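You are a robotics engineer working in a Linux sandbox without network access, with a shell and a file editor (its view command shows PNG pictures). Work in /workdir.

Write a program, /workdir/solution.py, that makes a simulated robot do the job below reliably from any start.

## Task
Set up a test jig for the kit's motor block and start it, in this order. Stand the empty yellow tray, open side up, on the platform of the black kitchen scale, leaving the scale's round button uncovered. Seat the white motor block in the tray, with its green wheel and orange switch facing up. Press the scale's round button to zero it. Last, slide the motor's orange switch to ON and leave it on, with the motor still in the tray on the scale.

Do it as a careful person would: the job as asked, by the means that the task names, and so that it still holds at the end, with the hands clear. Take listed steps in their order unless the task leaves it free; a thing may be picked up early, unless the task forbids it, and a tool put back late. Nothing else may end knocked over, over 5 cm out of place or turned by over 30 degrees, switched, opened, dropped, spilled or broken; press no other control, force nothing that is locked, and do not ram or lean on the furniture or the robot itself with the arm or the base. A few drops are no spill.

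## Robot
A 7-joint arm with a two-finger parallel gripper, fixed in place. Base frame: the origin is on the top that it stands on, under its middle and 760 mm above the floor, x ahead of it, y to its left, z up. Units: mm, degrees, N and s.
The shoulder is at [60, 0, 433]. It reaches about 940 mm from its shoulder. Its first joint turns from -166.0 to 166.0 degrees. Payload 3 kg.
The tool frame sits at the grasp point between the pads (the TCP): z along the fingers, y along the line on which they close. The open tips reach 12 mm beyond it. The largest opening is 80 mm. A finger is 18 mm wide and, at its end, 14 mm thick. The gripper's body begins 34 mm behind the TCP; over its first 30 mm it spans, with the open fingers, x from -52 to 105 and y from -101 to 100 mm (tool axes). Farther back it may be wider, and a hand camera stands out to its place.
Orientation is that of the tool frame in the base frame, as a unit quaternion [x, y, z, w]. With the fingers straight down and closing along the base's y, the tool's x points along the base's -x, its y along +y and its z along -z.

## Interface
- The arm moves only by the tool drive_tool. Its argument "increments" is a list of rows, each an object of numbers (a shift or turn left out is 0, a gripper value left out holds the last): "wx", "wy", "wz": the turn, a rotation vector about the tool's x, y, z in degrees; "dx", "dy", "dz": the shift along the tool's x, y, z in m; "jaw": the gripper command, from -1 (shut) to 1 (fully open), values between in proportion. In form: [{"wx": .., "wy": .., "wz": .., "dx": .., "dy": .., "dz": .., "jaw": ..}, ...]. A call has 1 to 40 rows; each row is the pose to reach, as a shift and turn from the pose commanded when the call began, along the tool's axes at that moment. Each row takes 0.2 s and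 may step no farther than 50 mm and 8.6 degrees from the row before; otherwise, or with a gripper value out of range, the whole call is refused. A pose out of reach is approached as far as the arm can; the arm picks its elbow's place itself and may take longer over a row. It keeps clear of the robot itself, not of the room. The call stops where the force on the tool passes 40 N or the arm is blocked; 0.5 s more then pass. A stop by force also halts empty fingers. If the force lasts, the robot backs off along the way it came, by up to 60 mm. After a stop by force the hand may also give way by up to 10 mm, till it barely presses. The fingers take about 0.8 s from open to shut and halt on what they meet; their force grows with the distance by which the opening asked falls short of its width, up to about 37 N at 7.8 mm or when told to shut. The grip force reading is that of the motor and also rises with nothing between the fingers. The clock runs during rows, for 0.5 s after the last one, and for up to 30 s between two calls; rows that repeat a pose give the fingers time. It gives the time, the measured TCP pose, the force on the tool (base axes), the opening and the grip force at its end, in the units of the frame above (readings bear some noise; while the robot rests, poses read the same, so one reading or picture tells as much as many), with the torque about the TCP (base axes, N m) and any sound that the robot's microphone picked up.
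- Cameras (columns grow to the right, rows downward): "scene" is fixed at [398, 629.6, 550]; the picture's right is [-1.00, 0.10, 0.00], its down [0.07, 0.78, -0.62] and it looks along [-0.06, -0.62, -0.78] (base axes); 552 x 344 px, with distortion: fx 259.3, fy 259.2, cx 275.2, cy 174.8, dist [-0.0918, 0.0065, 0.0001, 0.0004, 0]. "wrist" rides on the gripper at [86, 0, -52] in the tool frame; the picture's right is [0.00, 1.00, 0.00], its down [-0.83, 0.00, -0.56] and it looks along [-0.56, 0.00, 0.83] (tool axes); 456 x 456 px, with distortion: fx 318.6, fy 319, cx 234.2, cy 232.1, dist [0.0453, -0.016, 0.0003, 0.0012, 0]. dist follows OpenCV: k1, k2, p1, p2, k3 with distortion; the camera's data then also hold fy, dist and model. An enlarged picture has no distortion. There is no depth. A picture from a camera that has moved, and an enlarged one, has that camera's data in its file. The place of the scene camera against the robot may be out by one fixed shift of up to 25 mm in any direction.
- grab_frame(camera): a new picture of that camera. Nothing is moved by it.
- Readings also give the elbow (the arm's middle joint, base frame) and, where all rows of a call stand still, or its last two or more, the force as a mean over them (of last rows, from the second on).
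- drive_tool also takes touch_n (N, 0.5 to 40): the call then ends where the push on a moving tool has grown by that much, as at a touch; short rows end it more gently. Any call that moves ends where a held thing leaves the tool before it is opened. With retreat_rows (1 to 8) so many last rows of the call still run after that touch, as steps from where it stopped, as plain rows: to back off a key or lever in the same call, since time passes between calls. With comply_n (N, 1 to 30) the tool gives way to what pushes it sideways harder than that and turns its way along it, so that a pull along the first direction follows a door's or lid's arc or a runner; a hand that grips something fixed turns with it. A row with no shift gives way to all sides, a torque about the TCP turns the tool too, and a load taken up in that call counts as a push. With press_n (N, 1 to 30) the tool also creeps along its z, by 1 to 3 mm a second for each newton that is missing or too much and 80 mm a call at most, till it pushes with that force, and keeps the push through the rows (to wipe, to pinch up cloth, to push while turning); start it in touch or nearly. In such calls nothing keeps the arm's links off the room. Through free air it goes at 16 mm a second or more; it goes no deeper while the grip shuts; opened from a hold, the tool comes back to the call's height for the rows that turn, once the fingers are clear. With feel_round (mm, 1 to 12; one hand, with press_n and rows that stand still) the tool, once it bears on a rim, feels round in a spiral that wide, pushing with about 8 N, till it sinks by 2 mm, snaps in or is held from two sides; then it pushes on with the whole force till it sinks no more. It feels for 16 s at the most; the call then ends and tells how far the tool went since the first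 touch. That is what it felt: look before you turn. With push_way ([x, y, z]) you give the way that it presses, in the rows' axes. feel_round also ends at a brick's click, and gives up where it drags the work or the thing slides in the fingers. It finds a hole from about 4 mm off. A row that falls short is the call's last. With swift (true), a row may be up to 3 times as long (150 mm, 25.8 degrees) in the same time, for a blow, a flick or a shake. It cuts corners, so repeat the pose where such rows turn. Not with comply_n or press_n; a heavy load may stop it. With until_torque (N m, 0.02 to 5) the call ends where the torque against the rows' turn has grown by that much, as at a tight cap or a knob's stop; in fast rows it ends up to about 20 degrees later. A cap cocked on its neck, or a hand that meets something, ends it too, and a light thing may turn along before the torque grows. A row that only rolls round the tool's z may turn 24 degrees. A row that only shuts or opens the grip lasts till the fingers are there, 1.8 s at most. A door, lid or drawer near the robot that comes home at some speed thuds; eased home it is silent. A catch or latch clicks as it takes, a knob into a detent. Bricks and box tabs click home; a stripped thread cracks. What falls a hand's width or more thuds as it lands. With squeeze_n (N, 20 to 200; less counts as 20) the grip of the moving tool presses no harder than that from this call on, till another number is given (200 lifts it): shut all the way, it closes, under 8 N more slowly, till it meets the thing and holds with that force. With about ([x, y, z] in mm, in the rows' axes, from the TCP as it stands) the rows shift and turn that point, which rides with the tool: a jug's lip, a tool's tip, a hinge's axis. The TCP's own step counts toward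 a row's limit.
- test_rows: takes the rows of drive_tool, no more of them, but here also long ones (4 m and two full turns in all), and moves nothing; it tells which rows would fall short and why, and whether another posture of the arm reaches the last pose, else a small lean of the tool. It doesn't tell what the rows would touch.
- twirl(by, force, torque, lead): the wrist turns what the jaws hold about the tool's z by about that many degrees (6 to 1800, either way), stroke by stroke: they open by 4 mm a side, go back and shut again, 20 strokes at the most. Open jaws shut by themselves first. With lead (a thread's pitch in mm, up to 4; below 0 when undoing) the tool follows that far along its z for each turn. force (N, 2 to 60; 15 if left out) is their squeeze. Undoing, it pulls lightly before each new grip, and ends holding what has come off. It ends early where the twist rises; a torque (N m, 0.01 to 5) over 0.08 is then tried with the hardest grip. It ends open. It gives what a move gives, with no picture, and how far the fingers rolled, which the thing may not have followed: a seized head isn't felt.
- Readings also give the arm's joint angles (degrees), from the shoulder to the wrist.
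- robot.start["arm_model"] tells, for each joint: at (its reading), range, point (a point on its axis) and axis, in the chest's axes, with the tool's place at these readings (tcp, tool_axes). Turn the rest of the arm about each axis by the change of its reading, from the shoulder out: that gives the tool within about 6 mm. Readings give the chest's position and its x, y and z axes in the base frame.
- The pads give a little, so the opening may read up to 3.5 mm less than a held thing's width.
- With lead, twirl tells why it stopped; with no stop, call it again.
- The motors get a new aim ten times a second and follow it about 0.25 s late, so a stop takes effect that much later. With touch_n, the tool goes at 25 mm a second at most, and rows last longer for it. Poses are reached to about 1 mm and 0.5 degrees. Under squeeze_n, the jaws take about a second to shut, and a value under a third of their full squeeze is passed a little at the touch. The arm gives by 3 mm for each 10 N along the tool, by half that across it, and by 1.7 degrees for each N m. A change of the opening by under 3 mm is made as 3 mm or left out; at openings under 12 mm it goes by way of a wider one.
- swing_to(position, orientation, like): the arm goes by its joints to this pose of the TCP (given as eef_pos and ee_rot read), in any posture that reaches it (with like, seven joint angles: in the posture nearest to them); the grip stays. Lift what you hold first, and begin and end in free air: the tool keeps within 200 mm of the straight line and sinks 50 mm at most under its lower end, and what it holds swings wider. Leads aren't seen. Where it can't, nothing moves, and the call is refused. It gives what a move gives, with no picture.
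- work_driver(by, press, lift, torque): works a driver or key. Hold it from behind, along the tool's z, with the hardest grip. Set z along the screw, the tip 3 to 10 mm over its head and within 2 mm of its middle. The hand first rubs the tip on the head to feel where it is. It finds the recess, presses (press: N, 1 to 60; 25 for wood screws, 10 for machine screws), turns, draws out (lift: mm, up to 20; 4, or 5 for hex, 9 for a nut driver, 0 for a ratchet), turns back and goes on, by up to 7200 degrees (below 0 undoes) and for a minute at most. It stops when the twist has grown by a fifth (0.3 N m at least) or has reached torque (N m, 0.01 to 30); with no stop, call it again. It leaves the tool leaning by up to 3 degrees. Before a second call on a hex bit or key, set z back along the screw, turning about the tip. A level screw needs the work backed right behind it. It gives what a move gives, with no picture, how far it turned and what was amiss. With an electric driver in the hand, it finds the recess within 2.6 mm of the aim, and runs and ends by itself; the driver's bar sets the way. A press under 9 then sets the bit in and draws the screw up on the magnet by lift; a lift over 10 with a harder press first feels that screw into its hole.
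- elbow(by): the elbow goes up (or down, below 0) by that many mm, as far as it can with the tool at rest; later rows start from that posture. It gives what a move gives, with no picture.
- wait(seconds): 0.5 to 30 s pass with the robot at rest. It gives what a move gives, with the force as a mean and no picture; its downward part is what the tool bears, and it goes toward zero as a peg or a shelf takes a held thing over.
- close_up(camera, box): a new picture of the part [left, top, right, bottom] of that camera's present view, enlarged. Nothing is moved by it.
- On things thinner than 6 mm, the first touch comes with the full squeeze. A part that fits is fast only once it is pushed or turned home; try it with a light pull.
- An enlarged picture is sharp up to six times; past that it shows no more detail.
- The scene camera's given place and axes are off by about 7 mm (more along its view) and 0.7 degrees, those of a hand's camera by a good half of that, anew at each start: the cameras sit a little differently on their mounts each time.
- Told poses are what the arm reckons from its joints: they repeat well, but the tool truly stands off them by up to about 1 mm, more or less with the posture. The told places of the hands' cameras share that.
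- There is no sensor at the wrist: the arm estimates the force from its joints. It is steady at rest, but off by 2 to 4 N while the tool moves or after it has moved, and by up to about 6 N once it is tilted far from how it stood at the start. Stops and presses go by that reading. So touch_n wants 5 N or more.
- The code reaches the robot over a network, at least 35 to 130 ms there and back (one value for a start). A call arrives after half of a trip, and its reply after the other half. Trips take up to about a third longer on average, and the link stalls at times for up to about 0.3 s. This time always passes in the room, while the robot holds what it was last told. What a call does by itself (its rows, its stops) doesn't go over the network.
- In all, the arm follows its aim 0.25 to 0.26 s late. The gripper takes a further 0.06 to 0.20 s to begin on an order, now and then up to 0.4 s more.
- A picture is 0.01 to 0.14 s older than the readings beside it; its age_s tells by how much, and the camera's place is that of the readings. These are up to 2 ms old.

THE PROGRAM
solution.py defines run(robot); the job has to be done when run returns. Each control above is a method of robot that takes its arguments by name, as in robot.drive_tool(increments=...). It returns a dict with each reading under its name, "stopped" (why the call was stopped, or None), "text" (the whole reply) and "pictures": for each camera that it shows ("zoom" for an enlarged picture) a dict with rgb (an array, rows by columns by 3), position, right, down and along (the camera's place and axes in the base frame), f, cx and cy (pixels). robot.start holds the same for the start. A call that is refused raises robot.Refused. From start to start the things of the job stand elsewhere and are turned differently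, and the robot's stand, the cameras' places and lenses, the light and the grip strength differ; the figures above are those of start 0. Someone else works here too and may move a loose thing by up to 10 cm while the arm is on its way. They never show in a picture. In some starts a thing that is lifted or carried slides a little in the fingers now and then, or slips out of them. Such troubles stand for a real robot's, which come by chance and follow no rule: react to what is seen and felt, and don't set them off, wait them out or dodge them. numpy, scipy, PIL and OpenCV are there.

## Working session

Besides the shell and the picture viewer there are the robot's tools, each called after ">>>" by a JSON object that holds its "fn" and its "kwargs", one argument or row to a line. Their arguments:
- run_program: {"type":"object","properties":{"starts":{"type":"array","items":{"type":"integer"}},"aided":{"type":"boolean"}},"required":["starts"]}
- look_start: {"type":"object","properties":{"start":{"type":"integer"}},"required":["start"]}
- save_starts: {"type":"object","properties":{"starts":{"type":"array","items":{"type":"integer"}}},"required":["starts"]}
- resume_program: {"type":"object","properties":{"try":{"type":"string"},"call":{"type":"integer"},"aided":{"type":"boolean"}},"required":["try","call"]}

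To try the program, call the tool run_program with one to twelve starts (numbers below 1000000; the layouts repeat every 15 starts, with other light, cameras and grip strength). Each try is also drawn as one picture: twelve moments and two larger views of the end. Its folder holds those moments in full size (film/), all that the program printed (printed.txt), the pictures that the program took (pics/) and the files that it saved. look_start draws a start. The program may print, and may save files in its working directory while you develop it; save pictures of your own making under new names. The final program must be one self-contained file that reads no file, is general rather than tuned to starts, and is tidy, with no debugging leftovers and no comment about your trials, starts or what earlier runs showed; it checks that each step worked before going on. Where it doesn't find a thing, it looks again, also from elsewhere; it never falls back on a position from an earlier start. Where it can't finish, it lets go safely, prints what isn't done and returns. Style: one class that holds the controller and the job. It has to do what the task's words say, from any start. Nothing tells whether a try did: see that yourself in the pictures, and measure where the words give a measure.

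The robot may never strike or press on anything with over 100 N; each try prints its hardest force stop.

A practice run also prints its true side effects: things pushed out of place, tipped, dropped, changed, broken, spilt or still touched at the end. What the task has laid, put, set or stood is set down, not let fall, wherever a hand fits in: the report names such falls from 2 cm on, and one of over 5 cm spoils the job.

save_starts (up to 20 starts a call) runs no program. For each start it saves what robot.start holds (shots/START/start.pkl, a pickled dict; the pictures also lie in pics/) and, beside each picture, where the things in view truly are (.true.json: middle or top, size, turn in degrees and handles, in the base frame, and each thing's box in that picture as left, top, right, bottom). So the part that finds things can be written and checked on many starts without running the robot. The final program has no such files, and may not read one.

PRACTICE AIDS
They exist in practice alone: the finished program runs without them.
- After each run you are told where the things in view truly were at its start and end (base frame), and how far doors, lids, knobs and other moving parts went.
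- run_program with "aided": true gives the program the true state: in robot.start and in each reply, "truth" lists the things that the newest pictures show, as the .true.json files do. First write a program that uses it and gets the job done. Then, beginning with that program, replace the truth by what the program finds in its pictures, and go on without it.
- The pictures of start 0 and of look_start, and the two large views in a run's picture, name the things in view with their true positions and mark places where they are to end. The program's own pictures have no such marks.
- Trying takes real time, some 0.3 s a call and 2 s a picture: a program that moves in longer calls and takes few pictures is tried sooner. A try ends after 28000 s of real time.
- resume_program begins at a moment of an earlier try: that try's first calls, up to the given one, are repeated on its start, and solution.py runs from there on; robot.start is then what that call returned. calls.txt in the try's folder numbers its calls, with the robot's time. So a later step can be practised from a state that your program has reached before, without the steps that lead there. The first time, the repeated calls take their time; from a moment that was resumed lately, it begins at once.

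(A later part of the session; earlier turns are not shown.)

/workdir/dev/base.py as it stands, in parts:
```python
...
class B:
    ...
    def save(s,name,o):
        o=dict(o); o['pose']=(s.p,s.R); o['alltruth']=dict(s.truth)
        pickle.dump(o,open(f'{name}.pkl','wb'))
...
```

>>> {"fn": "run_program", "kwargs": {
  "starts": [84,85,86,87,88,89,90,91,92,93,94,95]
}}

```text
start 84: the program ran to its end; ended at 114 s after 71 calls; force stops 0; side effects: none; picture: runs/017_start84/film.png
truly, at the start (base frame, mm): spares tray middle [542.0, 408.0, 14.0], turned -34.0 degrees; kitchen scale pan top [345.0, 291.0, 18.0], turned -135.0 degrees; kit motor middle [645.0, 507.0, 16.0], turned -86.0 degrees; spares tray top [542.0, 408.0, 4.0], turned -34.0 degrees; kitchen scale tare button middle [233.0, 326.0, 19.0], slid to -0.0 (shut 0.0, open 2.0); large section short pin middle [508.0, -71.0, 4.0], turned -129.0 degrees; large section tee joiner middle [511.0, -67.0, 4.0], turned -39.0 degrees; large section long pin middle [521.0, -55.0, 4.0], turned 141.0 degrees; large section long pin middle [531.0, -43.0, 4.0], turned 141.0 degrees; large section right cross beam middle [532.0, -117.0, 12.0], turned -39.0 degrees; large section short pin middle [538.0, -28.0, 4.0], turned -39.0 degrees; large section front right panel middle [534.0, -77.0, 4.0], turned -129.0 degrees; large section front beam middle [551.0, -18.0, 4.0], turned -129.0 degrees; large section long pin middle [556.0, -12.0, 4.0], turned 141.0 degrees; large section right middle beam middle [553.0, -92.0, 4.0], turned -129.0 degrees; large section long pin middle [561.0, -6.0, 4.0], turned 141.0 degrees
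truly, at the end (base frame, mm): spares tray middle [343.0, 291.0, 32.0], turned -135.0 degrees; kitchen scale pan top [345.0, 291.0, 18.0], turned -135.0 degrees; kit motor middle [341.0, 289.0, 38.0], turned -135.0 degrees; spares tray top [343.0, 291.0, 22.0], turned -135.0 degrees; kitchen scale tare button middle [233.0, 326.0, 19.0], slid to -0.0 (shut 0.0, open 2.0); motor switch middle [352.0, 301.0, 58.0], slid to 12.0 (shut 0.0, open 12.0); motor rotor middle [326.0, 275.0, 64.0], turned to 1989.8 degrees (shut 0.0, open 360.0); kitchen scale middle [332.0, 304.0, 9.0], turned -135.0 degrees; wing section front right panel middle [336.0, 95.0, 4.0], turned -160.0 degrees; wing section front left panel middle [419.0, 126.0, 4.0], turned -160.0 degrees; wing section slot beam middle [341.0, 80.0, 4.0], turned -160.0 degrees; wing section long pin middle [341.0, 80.0, 4.0], turned -70.0 degrees; wing section middle panel middle [427.0, 103.0, 4.0], turned -160.0 degrees; wing section back right panel middle [355.0, 43.0, 4.0], turned -160.0 degrees; wing section back left panel middle [438.0, 73.0, 4.0], turned -160.0 degrees; fifteen-hole beam middle [662.0, 263.0, 4.0], turned -175.0 degrees
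truly, parts that move: kitchen scale tare button slides from 0 (shut) to 2 (open) mm: -0 at the start, -0 to 1.7 on the way, -0 at the end; motor switch slides from 0 (shut) to 12 (open) mm: 0 at the start, 0 to 12 on the way, 12 at the end; motor rotor turns from 0 (shut) to 360 (open) degrees: -0 at the start, -0 to 1989.8 on the way, 1989.8 at the end
Done: tray on the scale
Done: motor in the tray
Done: scale zeroed
Done: motor switched on

start 85: the program ran to its end; ended at 124 s after 83 calls; force stops 0; side effects: none; picture: runs/017_start85/film.png
truly, at the start (base frame, mm): spares tray middle [617.0, 21.0, 14.0], turned -60.0 degrees; kitchen scale pan top [400.0, -38.0, 18.0], turned 180.0 degrees; kit motor middle [859.0, 35.0, 16.0], turned 22.0 degrees; spares tray top [617.0, 21.0, 4.0], turned -60.0 degrees; motor switch middle [833.0, 24.0, 36.0], slid to 0.0 (shut 0.0, open 12.0); kitchen scale middle [400.0, -20.0, 9.0], turned 180.0 degrees; wing section front left panel middle [335.0, -207.0, 4.0], turned 155.0 degrees; wing section middle panel middle [325.0, -229.0, 4.0], turned 155.0 degrees; wing section front right panel middle [255.0, -170.0, 4.0], turned 155.0 degrees; wing section slot beam middle [248.0, -185.0, 4.0], turned 155.0 degrees; wing section back left panel middle [311.0, -258.0, 4.0], turned 155.0 degrees; fifteen-hole beam middle [604.0, -282.0, 4.0], turned 140.0 degrees; fifteen-hole beam middle [600.0, -290.0, 4.0], turned 140.0 degrees; wide panel middle [656.0, -248.0, 4.0], turned -135.0 degrees; wing section back right panel middle [231.0, -221.0, 4.0], turned 155.0 degrees; wing section end beam middle [198.0, -179.0, 4.0], turned -115.0 degrees
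truly, at the end (base frame, mm): spares tray middle [401.0, -38.0, 32.0], turned -180.0 degrees; kitchen scale pan top [400.0, -38.0, 18.0], turned 180.0 degrees; kit motor middle [406.0, -37.0, 38.0], turned 1.0 degrees; spares tray top [401.0, -38.0, 22.0], turned -180.0 degrees; kitchen scale tare button middle [345.0, 66.0, 19.0], slid to -0.0 (shut 0.0, open 2.0); motor switch middle [390.0, -37.0, 58.0], slid to 12.0 (shut 0.0, open 12.0); motor rotor middle [426.0, -37.0, 64.0], turned to 2605.4 degrees (shut 0.0, open 360.0); kitchen scale middle [400.0, -20.0, 9.0], turned 180.0 degrees; wing section front left panel middle [335.0, -207.0, 4.0], turned 155.0 degrees; wing section front right panel middle [255.0, -170.0, 4.0], turned 155.0 degrees; wing section middle panel middle [325.0, -229.0, 4.0], turned 155.0 degrees; wing section slot beam middle [248.0, -185.0, 4.0], turned 155.0 degrees; wing section long pin middle [248.0, -185.0, 4.0], turned -115.0 degrees; wing section long pin middle [234.0, -178.0, 4.0], turned -115.0 degrees; wing section back left panel middle [311.0, -258.0, 4.0], turned 155.0 degrees; wing section end beam middle [198.0, -179.0, 4.0], turned -115.0 degrees
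truly, parts that move: motor switch slides from 0 (shut) to 12 (open) mm: 0 at the start, 0 to 12 on the way, 12 at the end; kitchen scale tare button slides from 0 (shut) to 2 (open) mm: -0 at the start, -0 to 1.5 on the way, -0 at the end; motor rotor turns from 0 (shut) to 360 (open) degrees: -0 at the start, -0 to 2605.4 on the way, 2605.4 at the end
Done: tray on the scale
Done: motor in the tray
Done: scale zeroed
Done: motor switched on

start 86: the program ran to its end; ended at 114 s after 74 calls; force stops 0; side effects: none; picture: runs/017_start86/film.png
truly, at the start (base frame, mm): spares tray middle [485.0, 409.0, 14.0], turned -31.0 degrees; kitchen scale pan top [310.0, 256.0, 18.0], turned -135.0 degrees; kit motor middle [568.0, 633.0, 16.0], turned -115.0 degrees; spares tray top [485.0, 409.0, 4.0], turned -31.0 degrees; kitchen scale tare button middle [197.0, 291.0, 19.0], slid to -0.0 (shut 0.0, open 2.0); motor switch middle [580.0, 658.0, 36.0], slid to 0.0 (shut 0.0, open 12.0); kitchen scale middle [297.0, 269.0, 9.0], turned -135.0 degrees
truly, at the end (base frame, mm): spares tray middle [311.0, 256.0, 32.0], turned -135.0 degrees; kitchen scale pan top [310.0, 256.0, 18.0], turned -135.0 degrees; kit motor middle [309.0, 255.0, 38.0], turned -134.0 degrees; spares tray top [311.0, 256.0, 22.0], turned -135.0 degrees; kitchen scale tare button middle [197.0, 291.0, 19.0], slid to -0.0 (shut 0.0, open 2.0); motor switch middle [320.0, 266.0, 58.0], slid to 12.0 (shut 0.0, open 12.0); motor rotor middle [295.0, 240.0, 64.0], turned to 2083.4 degrees (shut 0.0, open 360.0); kitchen scale middle [297.0, 269.0, 9.0], turned -135.0 degrees; wing section front left panel middle [383.0, 90.0, 4.0], turned -160.0 degrees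; wing section front right panel middle [301.0, 60.0, 4.0], turned -160.0 degrees; wing section slot beam middle [306.0, 45.0, 4.0], turned -160.0 degrees; wing section long pin middle [306.0, 45.0, 4.0], turned -70.0 degrees; wing section middle panel middle [392.0, 68.0, 4.0], turned -160.0 degrees; wing section back left panel middle [403.0, 38.0, 4.0], turned -160.0 degrees; wing section back right panel middle [320.0, 7.0, 4.0], turned -160.0 degrees; fifteen-hole beam middle [627.0, 227.0, 4.0], turned -175.0 degrees
truly, parts that move: kitchen scale tare button slides from 0 (shut) to 2 (open) mm: -0 at the start, -0 to 1.6 on the way, -0 at the end; motor switch slides from 0 (shut) to 12 (open) mm: 0 at the start, 0 to 12 on the way, 12 at the end; motor rotor turns from 0 (shut) to 360 (open) degrees: -0 at the start, -0 to 2083.4 on the way, 2083.4 at the end
Done: tray on the scale
The motor isn't where it was.
Done: motor in the tray
Done: scale zeroed
Done: motor switched on

start 87: the program ran to its end; ended at 108 s after 67 calls; force stops 0; side effects: none; picture: runs/017_start87/film.png
truly, at the start (base frame, mm): spares tray middle [495.0, 424.0, 14.0], turned -45.0 degrees; kitchen scale pan top [345.0, 291.0, 18.0], turned -135.0 degrees; kit motor middle [521.0, 613.0, 16.0], turned 17.0 degrees; spares tray top [495.0, 424.0, 4.0], turned -45.0 degrees; wing section front left panel middle [419.0, 126.0, 4.0], turned -160.0 degrees; fifteen-hole beam middle [662.0, 263.0, 4.0], turned -175.0 degrees; wing section middle panel middle [427.0, 103.0, 4.0], turned -160.0 degrees; fifteen-hole beam middle [665.0, 255.0, 4.0], turned -175.0 degrees; kitchen scale middle [332.0, 304.0, 9.0], turned -135.0 degrees; short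 pin middle [674.0, 218.0, 2.0], turned 164.0 degrees; short pin middle [670.0, 195.0, 2.0], turned 99.0 degrees; short pin middle [676.0, 196.0, 2.0], turned 98.0 degrees; wing section back left panel middle [438.0, 73.0, 4.0], turned -160.0 degrees; wing section left edge pin middle [467.0, 62.0, 4.0], turned -70.0 degrees; wide panel middle [675.0, 324.0, 4.0], turned -90.0 degrees; eleven-hole beam middle [620.0, 93.0, 4.0], turned 161.0 degrees
truly, at the end (base frame, mm): spares tray middle [343.0, 292.0, 32.0], turned -136.0 degrees; kitchen scale pan top [345.0, 291.0, 18.0], turned -135.0 degrees; kit motor middle [346.0, 298.0, 38.0], turned 44.0 degrees; spares tray top [343.0, 292.0, 22.0], turned -136.0 degrees; kitchen scale tare button middle [233.0, 326.0, 19.0], slid to -0.0 (shut 0.0, open 2.0); motor switch middle [334.0, 287.0, 58.0], slid to 12.0 (shut 0.0, open 12.0); motor rotor middle [360.0, 312.0, 64.0], turned to 2299.4 degrees (shut 0.0, open 360.0); kitchen scale middle [332.0, 304.0, 9.0], turned -135.0 degrees; wing section front right panel middle [336.0, 95.0, 4.0], turned -160.0 degrees; wing section front left panel middle [419.0, 126.0, 4.0], turned -160.0 degrees; wing section slot beam middle [341.0, 80.0, 4.0], turned -160.0 degrees; wing section long pin middle [341.0, 80.0, 4.0], turned -70.0 degrees; wing section middle panel middle [427.0, 103.0, 4.0], turned -160.0 degrees; wing section end beam middle [302.0, 49.0, 4.0], turned -70.0 degrees; wing section back right panel middle [355.0, 43.0, 4.0], turned -160.0 degrees; wing section back left panel middle [438.0, 73.0, 4.0], turned -160.0 degrees
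truly, parts that move: kitchen scale tare button slides from 0 (shut) to 2 (open) mm: -0 at the start, -0 to 1.7 on the way, -0 at the end; motor switch slides from 0 (shut) to 12 (open) mm: 0 at the start, 0 to 12 on the way, 12 at the end; motor rotor turns from 0 (shut) to 360 (open) degrees: -0 at the start, -0 to 2299.4 on the way, 2299.4 at the end
Done: tray on the scale
Done: motor in the tray
Done: scale zeroed
Done: motor switched on

start 88: the program ran to its end; ended at 107 s after 67 calls; force stops 0; side effects: none; picture: runs/017_start88/film.png
truly, at the start (base frame, mm): spares tray middle [530.0, 460.0, 14.0], turned -45.0 degrees; kitchen scale pan top [380.0, 327.0, 18.0], turned -135.0 degrees; kit motor middle [624.0, 525.0, 16.0], turned -39.0 degrees; spares tray top [530.0, 460.0, 4.0], turned -45.0 degrees; wing section front left panel middle [454.0, 161.0, 4.0], turned -160.0 degrees; wing section middle panel middle [462.0, 138.0, 4.0], turned -160.0 degrees; wing section front right panel middle [371.0, 131.0, 4.0], turned -160.0 degrees; wing section slot beam middle [377.0, 116.0, 4.0], turned -160.0 degrees; wing section long pin middle [377.0, 116.0, 4.0], turned -70.0 degrees; wing section back left panel middle [473.0, 108.0, 4.0], turned -160.0 degrees; wing section long pin middle [362.0, 110.0, 4.0], turned -70.0 degrees; kitchen scale middle [368.0, 339.0, 9.0], turned -135.0 degrees; wing section right edge pin middle [457.0, 81.0, 4.0], turned -70.0 degrees; wing section back right panel middle [391.0, 78.0, 4.0], turned -160.0 degrees; short pin middle [468.0, 74.0, 2.0], turned -157.0 degrees; wing section end beam middle [337.0, 84.0, 4.0], turned -70.0 degrees
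truly, at the end (base frame, mm): spares tray middle [380.0, 327.0, 32.0], turned -135.0 degrees; kitchen scale pan top [380.0, 327.0, 18.0], turned -135.0 degrees; kit motor middle [376.0, 324.0, 38.0], turned -134.0 degrees; spares tray top [380.0, 327.0, 22.0], turned -135.0 degrees; kitchen scale tare button middle [268.0, 361.0, 19.0], slid to -0.0 (shut 0.0, open 2.0); motor switch middle [387.0, 335.0, 58.0], slid to 12.0 (shut 0.0, open 12.0); motor rotor middle [362.0, 309.0, 64.0], turned to 1989.8 degrees (shut 0.0, open 360.0); kitchen scale middle [368.0, 339.0, 9.0], turned -135.0 degrees; wing section front right panel middle [371.0, 131.0, 4.0], turned -160.0 degrees; wing section front left panel middle [454.0, 161.0, 4.0], turned -160.0 degrees; wing section slot beam middle [377.0, 116.0, 4.0], turned -160.0 degrees; wing section long pin middle [377.0, 116.0, 4.0], turned -70.0 degrees; wing section long pin middle [362.0, 110.0, 4.0], turned -70.0 degrees; wing section middle panel middle [462.0, 138.0, 4.0], turned -160.0 degrees; wing section end beam middle [337.0, 84.0, 4.0], turned -70.0 degrees; wing section back right panel middle [391.0, 78.0, 4.0], turned -160.0 degrees
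truly, parts that move: kitchen scale tare button slides from 0 (shut) to 2 (open) mm: -0 at the start, -0 to 1.6 on the way, -0 at the end; motor switch slides from 0 (shut) to 12 (open) mm: 0 at the start, 0 to 12 on the way, 12 at the end; motor rotor turns from 0 (shut) to 360 (open) degrees: 0 at the start, 0 to 1989.8 on the way, 1989.8 at the end
Done: tray on the scale
Done: motor in the tray
Done: scale zeroed
Done: motor switched on

start 89: the program ran to its end; ended at 125 s after 79 calls; force stops 0; side effects: none; picture: runs/017_start89/film.png
truly, at the start (base frame, mm): spares tray middle [505.0, 396.0, 14.0], turned 159.0 degrees; kitchen scale pan top [345.0, 291.0, 18.0], turned -135.0 degrees; kit motor middle [641.0, 610.0, 16.0], turned -121.0 degrees; spares tray top [505.0, 396.0, 4.0], turned 159.0 degrees; kitchen scale tare button middle [233.0, 326.0, 19.0], slid to -0.0 (shut 0.0, open 2.0); kitchen scale middle [332.0, 304.0, 9.0], turned -135.0 degrees; wing section front left panel middle [419.0, 126.0, 4.0], turned -160.0 degrees; wing section middle panel middle [427.0, 103.0, 4.0], turned -160.0 degrees; wing section front right panel middle [336.0, 95.0, 4.0], turned -160.0 degrees; wing section slot beam middle [341.0, 80.0, 4.0], turned -160.0 degrees; wing section back left panel middle [438.0, 73.0, 4.0], turned -160.0 degrees; wing section left edge pin middle [467.0, 62.0, 4.0], turned -70.0 degrees; wing section back right panel middle [355.0, 43.0, 4.0], turned -160.0 degrees; wing section end beam middle [302.0, 49.0, 4.0], turned -70.0 degrees; fifteen-hole beam middle [662.0, 263.0, 4.0], turned -175.0 degrees; fifteen-hole beam middle [665.0, 255.0, 4.0], turned -175.0 degrees
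truly, at the end (base frame, mm): spares tray middle [345.0, 293.0, 32.0], turned 45.0 degrees; kitchen scale pan top [345.0, 291.0, 18.0], turned -135.0 degrees; kit motor middle [343.0, 291.0, 38.0], turned -136.0 degrees; spares tray top [345.0, 293.0, 22.0], turned 45.0 degrees; kitchen scale tare button middle [233.0, 326.0, 19.0], slid to -0.0 (shut 0.0, open 2.0); motor switch middle [355.0, 302.0, 58.0], slid to 12.0 (shut 0.0, open 12.0); motor rotor middle [329.0, 277.0, 64.0], turned to 1925.0 degrees (shut 0.0, open 360.0); kitchen scale middle [332.0, 304.0, 9.0], turned -135.0 degrees; wing section front left panel middle [419.0, 126.0, 4.0], turned -160.0 degrees; wing section front right panel middle [336.0, 95.0, 4.0], turned -160.0 degrees; wing section slot beam middle [341.0, 80.0, 4.0], turned -160.0 degrees; wing section long pin middle [341.0, 80.0, 4.0], turned -70.0 degrees; wing section middle panel middle [427.0, 103.0, 4.0], turned -160.0 degrees; wing section end beam middle [302.0, 49.0, 4.0], turned -70.0 degrees; wing section back left panel middle [438.0, 73.0, 4.0], turned -160.0 degrees; wing section back right panel middle [355.0, 43.0, 4.0], turned -160.0 degrees
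truly, parts that move: kitchen scale tare button slides from 0 (shut) to 2 (open) mm: -0 at the start, -0 to 1.5 on the way, -0 at the end; motor rotor turns from 0 (shut) to 360 (open) degrees: -0 at the start, -0 to 1925 on the way, 1925 at the end; motor switch slides from 0 (shut) to 12 (open) mm: 0 at the start, 0 to 12 on the way, 12 at the end
Done: tray on the scale
Done: motor in the tray
Done: scale zeroed
Done: motor switched on

start 90: the program ran to its end; ended at 126 s after 83 calls; force stops 0; side effects: none; picture: runs/017_start90/film.png
truly, at the start (base frame, mm): spares tray middle [463.0, 410.0, 14.0], turned 56.0 degrees; kitchen scale pan top [310.0, 256.0, 18.0], turned -135.0 degrees; kit motor middle [638.0, 587.0, 16.0], turned -58.0 degrees; spares tray top [463.0, 410.0, 4.0], turned 56.0 degrees; wing section front left panel middle [383.0, 90.0, 4.0], turned -160.0 degrees; kitchen scale middle [297.0, 269.0, 9.0], turned -135.0 degrees; wing section middle panel middle [392.0, 68.0, 4.0], turned -160.0 degrees; wing section back left panel middle [403.0, 38.0, 4.0], turned -160.0 degrees; wing section left edge pin middle [432.0, 27.0, 4.0], turned -70.0 degrees; fifteen-hole beam middle [627.0, 228.0, 4.0], turned -175.0 degrees; fifteen-hole beam middle [629.0, 219.0, 4.0], turned -175.0 degrees; wing section front right panel middle [301.0, 60.0, 4.0], turned -160.0 degrees; wing section right edge pin middle [387.0, 11.0, 4.0], turned -70.0 degrees; short pin middle [639.0, 182.0, 2.0], turned 164.0 degrees; short pin middle [635.0, 160.0, 2.0], turned 99.0 degrees; wing section slot beam middle [306.0, 45.0, 4.0], turned -160.0 degrees
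truly, at the end (base frame, mm): spares tray middle [310.0, 258.0, 32.0], turned 46.0 degrees; kitchen scale pan top [310.0, 256.0, 18.0], turned -135.0 degrees; kit motor middle [305.0, 253.0, 38.0], turned -133.0 degrees; spares tray top [310.0, 258.0, 22.0], turned 46.0 degrees; kitchen scale tare button middle [197.0, 291.0, 19.0], slid to -0.0 (shut 0.0, open 2.0); motor switch middle [316.0, 265.0, 58.0], slid to 12.0 (shut 0.0, open 12.0); motor rotor middle [292.0, 239.0, 64.0], turned to 1950.2 degrees (shut 0.0, open 360.0); kitchen scale middle [297.0, 269.0, 9.0], turned -135.0 degrees; wing section front left panel middle [383.0, 90.0, 4.0], turned -160.0 degrees; wing section front right panel middle [301.0, 60.0, 4.0], turned -160.0 degrees; wing section slot beam middle [306.0, 45.0, 4.0], turned -160.0 degrees; wing section long pin middle [306.0, 45.0, 4.0], turned -70.0 degrees; wing section middle panel middle [392.0, 68.0, 4.0], turned -160.0 degrees; wing section long pin middle [291.0, 40.0, 4.0], turned -70.0 degrees; wing section back left panel middle [403.0, 38.0, 4.0], turned -160.0 degrees; wing section end beam middle [266.0, 14.0, 4.0], turned -70.0 degrees
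truly, parts that move: kitchen scale tare button slides from 0 (shut) to 2 (open) mm: -0 at the start, -0 to 1.5 on the way, -0 at the end; motor switch slides from 0 (shut) to 12 (open) mm: 0 at the start, 0 to 12 on the way, 12 at the end; motor rotor turns from 0 (shut) to 360 (open) degrees: 0 at the start, 0 to 1950.2 on the way, 1950.2 at the end
Done: tray on the scale
Done: motor in the tray
Done: scale zeroed
Done: motor switched on

start 91: the program ran to its end; ended at 98 s after 72 calls; force stops 0; side effects: none; picture: runs/017_start91/film.png
truly, at the start (base frame, mm): spares tray middle [560.0, 446.0, 14.0], turned -163.0 degrees; kitchen scale pan top [380.0, 327.0, 18.0], turned -135.0 degrees; kit motor middle [447.0, 545.0, 16.0], turned -116.0 degrees; spares tray top [560.0, 446.0, 4.0], turned -163.0 degrees; kitchen scale tare button middle [268.0, 361.0, 19.0], slid to -0.0 (shut 0.0, open 2.0); motor switch middle [459.0, 570.0, 36.0], slid to 0.0 (shut 0.0, open 12.0); kitchen scale middle [368.0, 339.0, 9.0], turned -135.0 degrees; motor rotor middle [438.0, 527.0, 42.0], turned to -0.0 degrees (shut 0.0, open 360.0); wing section front left panel middle [454.0, 161.0, 4.0], turned -160.0 degrees; wing section front right panel middle [371.0, 131.0, 4.0], turned -160.0 degrees; wing section middle panel middle [462.0, 138.0, 4.0], turned -160.0 degrees; wing section slot beam middle [377.0, 116.0, 4.0], turned -160.0 degrees; wing section long pin middle [377.0, 116.0, 4.0], turned -70.0 degrees; wing section back left panel middle [473.0, 108.0, 4.0], turned -160.0 degrees; wing section end beam middle [337.0, 84.0, 4.0], turned -70.0 degrees; wing section back right panel middle [391.0, 78.0, 4.0], turned -160.0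 degrees
truly, at the end (base frame, mm): spares tray middle [381.0, 327.0, 32.0], turned -135.0 degrees; kitchen scale pan top [380.0, 327.0, 18.0], turned -135.0 degrees; kit motor middle [378.0, 325.0, 38.0], turned -135.0 degrees; spares tray top [381.0, 327.0, 22.0], turned -135.0 degrees; kitchen scale tare button middle [268.0, 361.0, 19.0], slid to -0.0 (shut 0.0, open 2.0); motor switch middle [390.0, 336.0, 58.0], slid to 12.0 (shut 0.0, open 12.0); motor rotor middle [364.0, 311.0, 64.0], turned to 2054.6 degrees (shut 0.0, open 360.0); kitchen scale middle [368.0, 339.0, 9.0], turned -135.0 degrees; wing section front right panel middle [371.0, 131.0, 4.0], turned -160.0 degrees; wing section front left panel middle [454.0, 161.0, 4.0], turned -160.0 degrees; wing section slot beam middle [377.0, 116.0, 4.0], turned -160.0 degrees; wing section long pin middle [377.0, 116.0, 4.0], turned -70.0 degrees; wing section middle panel middle [462.0, 138.0, 4.0], turned -160.0 degrees; wing section end beam middle [337.0, 84.0, 4.0], turned -70.0 degrees; wing section back right panel middle [391.0, 78.0, 4.0], turned -160.0 degrees; wing section back left panel middle [473.0, 108.0, 4.0], turned -160.0 degrees
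truly, parts that move: kitchen scale tare button slides from 0 (shut) to 2 (open) mm: -0 at the start, -0 to 1.6 on the way, -0 at the end; motor switch slides from 0 (shut) to 12 (open) mm: 0 at the start, 0 to 12 on the way, 12 at the end; motor rotor turns from 0 (shut) to 360 (open) degrees: -0 at the start, -0 to 2054.6 on the way, 2054.6 at the end
Done: tray on the scale
The motor isn't where it was.
Done: motor in the tray
Done: scale zeroed
Done: motor switched on

start 92: the program ran to its end; ended at 132 s after 83 calls; force stops 0; side effects: none; picture: runs/017_start92/film.png
truly, at the start (base frame, mm): spares tray middle [472.0, 464.0, 14.0], turned 133.0 degrees; kitchen scale pan top [345.0, 291.0, 18.0], turned -135.0 degrees; kit motor middle [654.0, 554.0, 16.0], turned 175.0 degrees; spares tray top [472.0, 464.0, 4.0], turned 133.0 degrees; kitchen scale tare button middle [233.0, 326.0, 19.0], slid to -0.0 (shut 0.0, open 2.0); kitchen scale middle [332.0, 304.0, 9.0], turned -135.0 degrees; wing section front left panel middle [419.0, 126.0, 4.0], turned -160.0 degrees; wing section front right panel middle [336.0, 95.0, 4.0], turned -160.0 degrees; wing section middle panel middle [427.0, 103.0, 4.0], turned -160.0 degrees; wing section slot beam middle [341.0, 80.0, 4.0], turned -160.0 degrees; wing section back left panel middle [438.0, 73.0, 4.0], turned -160.0 degrees; wing section end beam middle [302.0, 49.0, 4.0], turned -70.0 degrees; wing section back right panel middle [355.0, 43.0, 4.0], turned -160.0 degrees; fifteen-hole beam middle [662.0, 263.0, 4.0], turned -175.0 degrees; fifteen-hole beam middle [665.0, 255.0, 4.0], turned -175.0 degrees; wide panel middle [675.0, 324.0, 4.0], turned -90.0 degrees
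truly, at the end (base frame, mm): spares tray middle [346.0, 293.0, 32.0], turned 45.0 degrees; kitchen scale pan top [345.0, 291.0, 18.0], turned -135.0 degrees; kit motor middle [346.0, 295.0, 38.0], turned 45.0 degrees; spares tray top [346.0, 293.0, 22.0], turned 45.0 degrees; kitchen scale tare button middle [233.0, 326.0, 19.0], slid to -0.0 (shut 0.0, open 2.0); motor switch middle [335.0, 283.0, 58.0], slid to 12.0 (shut 0.0, open 12.0); motor rotor middle [360.0, 309.0, 64.0], turned to 2033.0 degrees (shut 0.0, open 360.0); kitchen scale middle [332.0, 304.0, 9.0], turned -135.0 degrees; wing section front left panel middle [419.0, 126.0, 4.0], turned -160.0 degrees; wing section front right panel middle [336.0, 95.0, 4.0], turned -160.0 degrees; wing section slot beam middle [341.0, 80.0, 4.0], turned -160.0 degrees; wing section long pin middle [341.0, 80.0, 4.0], turned -70.0 degrees; wing section middle panel middle [427.0, 103.0, 4.0], turned -160.0 degrees; wing section end beam middle [302.0, 49.0, 4.0], turned -70.0 degrees; wing section back left panel middle [438.0, 73.0, 4.0], turned -160.0 degrees; wing section back right panel middle [355.0, 43.0, 4.0], turned -160.0 degrees
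truly, parts that move: kitchen scale tare button slides from 0 (shut) to 2 (open) mm: -0 at the start, -0 to 1.4 on the way, -0 at the end; motor switch slides from 0 (shut) to 12 (open) mm: 0 at the start, 0 to 12 on the way, 12 at the end; motor rotor turns from 0 (shut) to 360 (open) degrees: 0 at the start, 0 to 2033 on the way, 2033 at the end
Done: tray on the scale
Done: motor in the tray
Done: scale zeroed
Done: motor switched on

start 93: the program ran to its end; ended at 142 s after 83 calls; force stops 0; side effects: none; picture: runs/017_start93/film.png
truly, at the start (base frame, mm): spares tray middle [433.0, 412.0, 14.0], turned -72.0 degrees; kitchen scale pan top [310.0, 256.0, 18.0], turned -135.0 degrees; kit motor middle [586.0, 644.0, 16.0], turned -13.0 degrees; spares tray top [433.0, 412.0, 4.0], turned -72.0 degrees; kitchen scale tare button middle [197.0, 291.0, 19.0], slid to -0.0 (shut 0.0, open 2.0); motor switch middle [559.0, 651.0, 36.0], slid to 0.0 (shut 0.0, open 12.0); kitchen scale middle [297.0, 269.0, 9.0], turned -135.0 degrees; wing section front right panel middle [301.0, 60.0, 4.0], turned -160.0 degrees
truly, at the end (base frame, mm): spares tray middle [309.0, 257.0, 32.0], turned -135.0 degrees; kitchen scale pan top [310.0, 256.0, 18.0], turned -135.0 degrees; kit motor middle [305.0, 254.0, 38.0], turned -134.0 degrees; spares tray top [309.0, 257.0, 22.0], turned -135.0 degrees; kitchen scale tare button middle [197.0, 291.0, 19.0], slid to -0.0 (shut 0.0, open 2.0); motor switch middle [316.0, 265.0, 58.0], slid to 12.0 (shut 0.0, open 12.0); motor rotor middle [291.0, 239.0, 64.0], turned to 2162.6 degrees (shut 0.0, open 360.0); kitchen scale middle [297.0, 269.0, 9.0], turned -135.0 degrees; wing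 section front left panel middle [383.0, 90.0, 4.0], turned -160.0 degrees; wing section front right panel middle [301.0, 60.0, 4.0], turned -160.0 degrees; wing section middle panel middle [392.0, 68.0, 4.0], turned -160.0 degrees; wing section slot beam middle [306.0, 45.0, 4.0], turned -160.0 degrees; wing section long pin middle [306.0, 45.0, 4.0], turned -70.0 degrees; wing section long pin middle [291.0, 40.0, 4.0], turned -70.0 degrees; wing section back left panel middle [403.0, 38.0, 4.0], turned -160.0 degrees; wing section back right panel middle [320.0, 8.0, 4.0], turned -160.0 degrees
truly, parts that move: kitchen scale tare button slides from 0 (shut) to 2 (open) mm: -0 at the start, -0 to 1.5 on the way, -0 at the end; motor switch slides from 0 (shut) to 12 (open) mm: 0 at the start, 0 to 12 on the way, 12 at the end; motor rotor turns from 0 (shut) to 360 (open) degrees: -0 at the start, -0 to 2162.6 on the way, 2162.6 at the end
Done: tray on the scale
Done: motor in the tray
Done: scale zeroed
Done: motor switched on

start 94: the program ran to its end; ended at 125 s after 79 calls; force stops 0; side effects: none; picture: runs/017_start94/film.png
truly, at the start (base frame, mm): spares tray middle [634.0, 10.0, 14.0], turned -78.0 degrees; kitchen scale pan top [450.0, -38.0, 18.0], turned 180.0 degrees; kit motor middle [901.0, 11.0, 16.0], turned 156.0 degrees; spares tray top [634.0, 10.0, 4.0], turned -78.0 degrees; kitchen scale tare button middle [395.0, 66.0, 19.0], slid to -0.0 (shut 0.0, open 2.0); wing section front left panel middle [385.0, -207.0, 4.0], turned 155.0 degrees; wing section middle panel middle [375.0, -229.0, 4.0], turned 155.0 degrees; wing section back left panel middle [361.0, -258.0, 4.0], turned 155.0 degrees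; eleven-hole beam middle [504.0, -373.0, 4.0], turned 116.0 degrees; long pin middle [564.0, -377.0, 2.0], turned 153.0 degrees; short pin middle [612.0, -336.0, 2.0], turned 54.0 degrees; large section short pin middle [441.0, -405.0, 8.0], turned -94.0 degrees; short pin middle [616.0, -340.0, 2.0], turned 53.0 degrees; large section long pin middle [432.0, -397.0, 4.0], turned 96.0 degrees; short pin middle [630.0, -323.0, 2.0], turned 119.0 degrees; fifteen-hole beam middle [650.0, -290.0, 4.0], turned 140.0 degrees
truly, at the end (base frame, mm): spares tray middle [450.0, -38.0, 32.0], turned 180.0 degrees; kitchen scale pan top [450.0, -38.0, 18.0], turned 180.0 degrees; kit motor middle [448.0, -37.0, 38.0], turned 180.0 degrees; spares tray top [450.0, -38.0, 22.0], turned 180.0 degrees; kitchen scale tare button middle [395.0, 66.0, 19.0], slid to -0.0 (shut 0.0, open 2.0); motor switch middle [464.0, -37.0, 58.0], slid to 12.0 (shut 0.0, open 12.0); motor rotor middle [428.0, -37.0, 64.0], turned to 2087.0 degrees (shut 0.0, open 360.0); kitchen scale middle [450.0, -20.0, 9.0], turned 180.0 degrees; wing section front right panel middle [305.0, -170.0, 4.0], turned 155.0 degrees; wing section front left panel middle [385.0, -207.0, 4.0], turned 155.0 degrees; wing section slot beam middle [298.0, -185.0, 4.0], turned 155.0 degrees; wing section long pin middle [298.0, -185.0, 4.0], turned -115.0 degrees; wing section long pin middle [284.0, -178.0, 4.0], turned -115.0 degrees; wing section middle panel middle [375.0, -229.0, 4.0], turned 155.0 degrees; wing section end beam middle [248.0, -179.0, 4.0], turned -115.0 degrees; wing section back right panel middle [281.0, -221.0, 4.0], turned 155.0 degrees
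truly, parts that move: kitchen scale tare button slides from 0 (shut) to 2 (open) mm: -0 at the start, -0 to 1.5 on the way, -0 at the end; motor rotor turns from 0 (shut) to 360 (open) degrees: -0 at the start, -0 to 2087 on the way, 2087 at the end; motor switch slides from 0 (shut) to 12 (open) mm: 0 at the start, 0 to 12 on the way, 12 at the end
Done: tray on the scale
Done: motor in the tray
Done: scale zeroed
Done: motor switched on

start 95: the program ran to its end; ended at 144 s after 95 calls; force stops 0; side effects: none; picture: runs/017_start95/film.png
truly, at the start (base frame, mm): spares tray middle [479.0, 423.0, 14.0], turned -90.0 degrees; kitchen scale pan top [310.0, 256.0, 18.0], turned -135.0 degrees; kit motor middle [626.0, 556.0, 16.0], turned -179.0 degrees; spares tray top [479.0, 423.0, 4.0], turned -90.0 degrees; kitchen scale tare button middle [197.0, 291.0, 19.0], slid to -0.0 (shut 0.0, open 2.0); motor switch middle [654.0, 557.0, 36.0], slid to 0.0 (shut 0.0, open 12.0); kitchen scale middle [297.0, 269.0, 9.0], turned -135.0 degrees; wing section front left panel middle [383.0, 90.0, 4.0], turned -160.0 degrees
truly, at the end (base frame, mm): spares tray middle [310.0, 256.0, 32.0], turned -135.0 degrees; kitchen scale pan top [310.0, 256.0, 18.0], turned -135.0 degrees; kit motor middle [307.0, 253.0, 38.0], turned -134.0 degrees; spares tray top [310.0, 256.0, 22.0], turned -135.0 degrees; kitchen scale tare button middle [197.0, 291.0, 19.0], slid to -0.0 (shut 0.0, open 2.0); motor switch middle [318.0, 264.0, 58.0], slid to 12.0 (shut 0.0, open 12.0); motor rotor middle [293.0, 238.0, 64.0], turned to 3221.0 degrees (shut 0.0, open 360.0); kitchen scale middle [297.0, 269.0, 9.0], turned -135.0 degrees; wing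 section front left panel middle [383.0, 90.0, 4.0], turned -160.0 degrees; wing section front right panel middle [301.0, 60.0, 4.0], turned -160.0 degrees; wing section slot beam middle [306.0, 45.0, 4.0], turned -160.0 degrees; wing section long pin middle [306.0, 45.0, 4.0], turned -70.0 degrees; wing section middle panel middle [392.0, 68.0, 4.0], turned -160.0 degrees; wing section long pin middle [291.0, 40.0, 4.0], turned -70.0 degrees; wing section back left panel middle [403.0, 38.0, 4.0], turned -160.0 degrees; wing section back right panel middle [320.0, 7.0, 4.0], turned -160.0 degrees
truly, parts that move: kitchen scale tare button slides from 0 (shut) to 2 (open) mm: -0 at the start, -0 to 1.5 on the way, -0 at the end; motor switch slides from 0 (shut) to 12 (open) mm: 0 at the start, 0 to 12 on the way, 12 at the end; motor rotor turns from 0 (shut) to 360 (open) degrees: 0 at the start, 0 to 3221 on the way, 3221 at the end
The tray slipped out of the fingers.
Done: tray on the scale
Done: motor in the tray
Done: scale zeroed
Done: motor switched on
```

```bash
cd /workdir; python3 - <<'E'
import glob,numpy as np,cv2
from PIL import Image
ims=[]
for s in range(84,96):
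    f=sorted(glob.glob(f'runs/017_start{s}/pics/*wrist.png'))[-1]
    im=np.array(Image.open(f).convert('RGB'))[20:400,38:418].copy()
    cv2.putText(im,str(s),(5,22),0,0.7,(0,255,255),2); ims.append(im)
Image.fromarray(np.vstack([np.hstack(ims[k:k+4]) for k in (0,4,8)])).save('/tmp/m.png')
E
cat runs/017_start95/printed.txt
```

```text
The tray slipped out of the fingers.
Done: tray on the scale
Done: motor in the tray
Done: scale zeroed
Done: motor switched on
```

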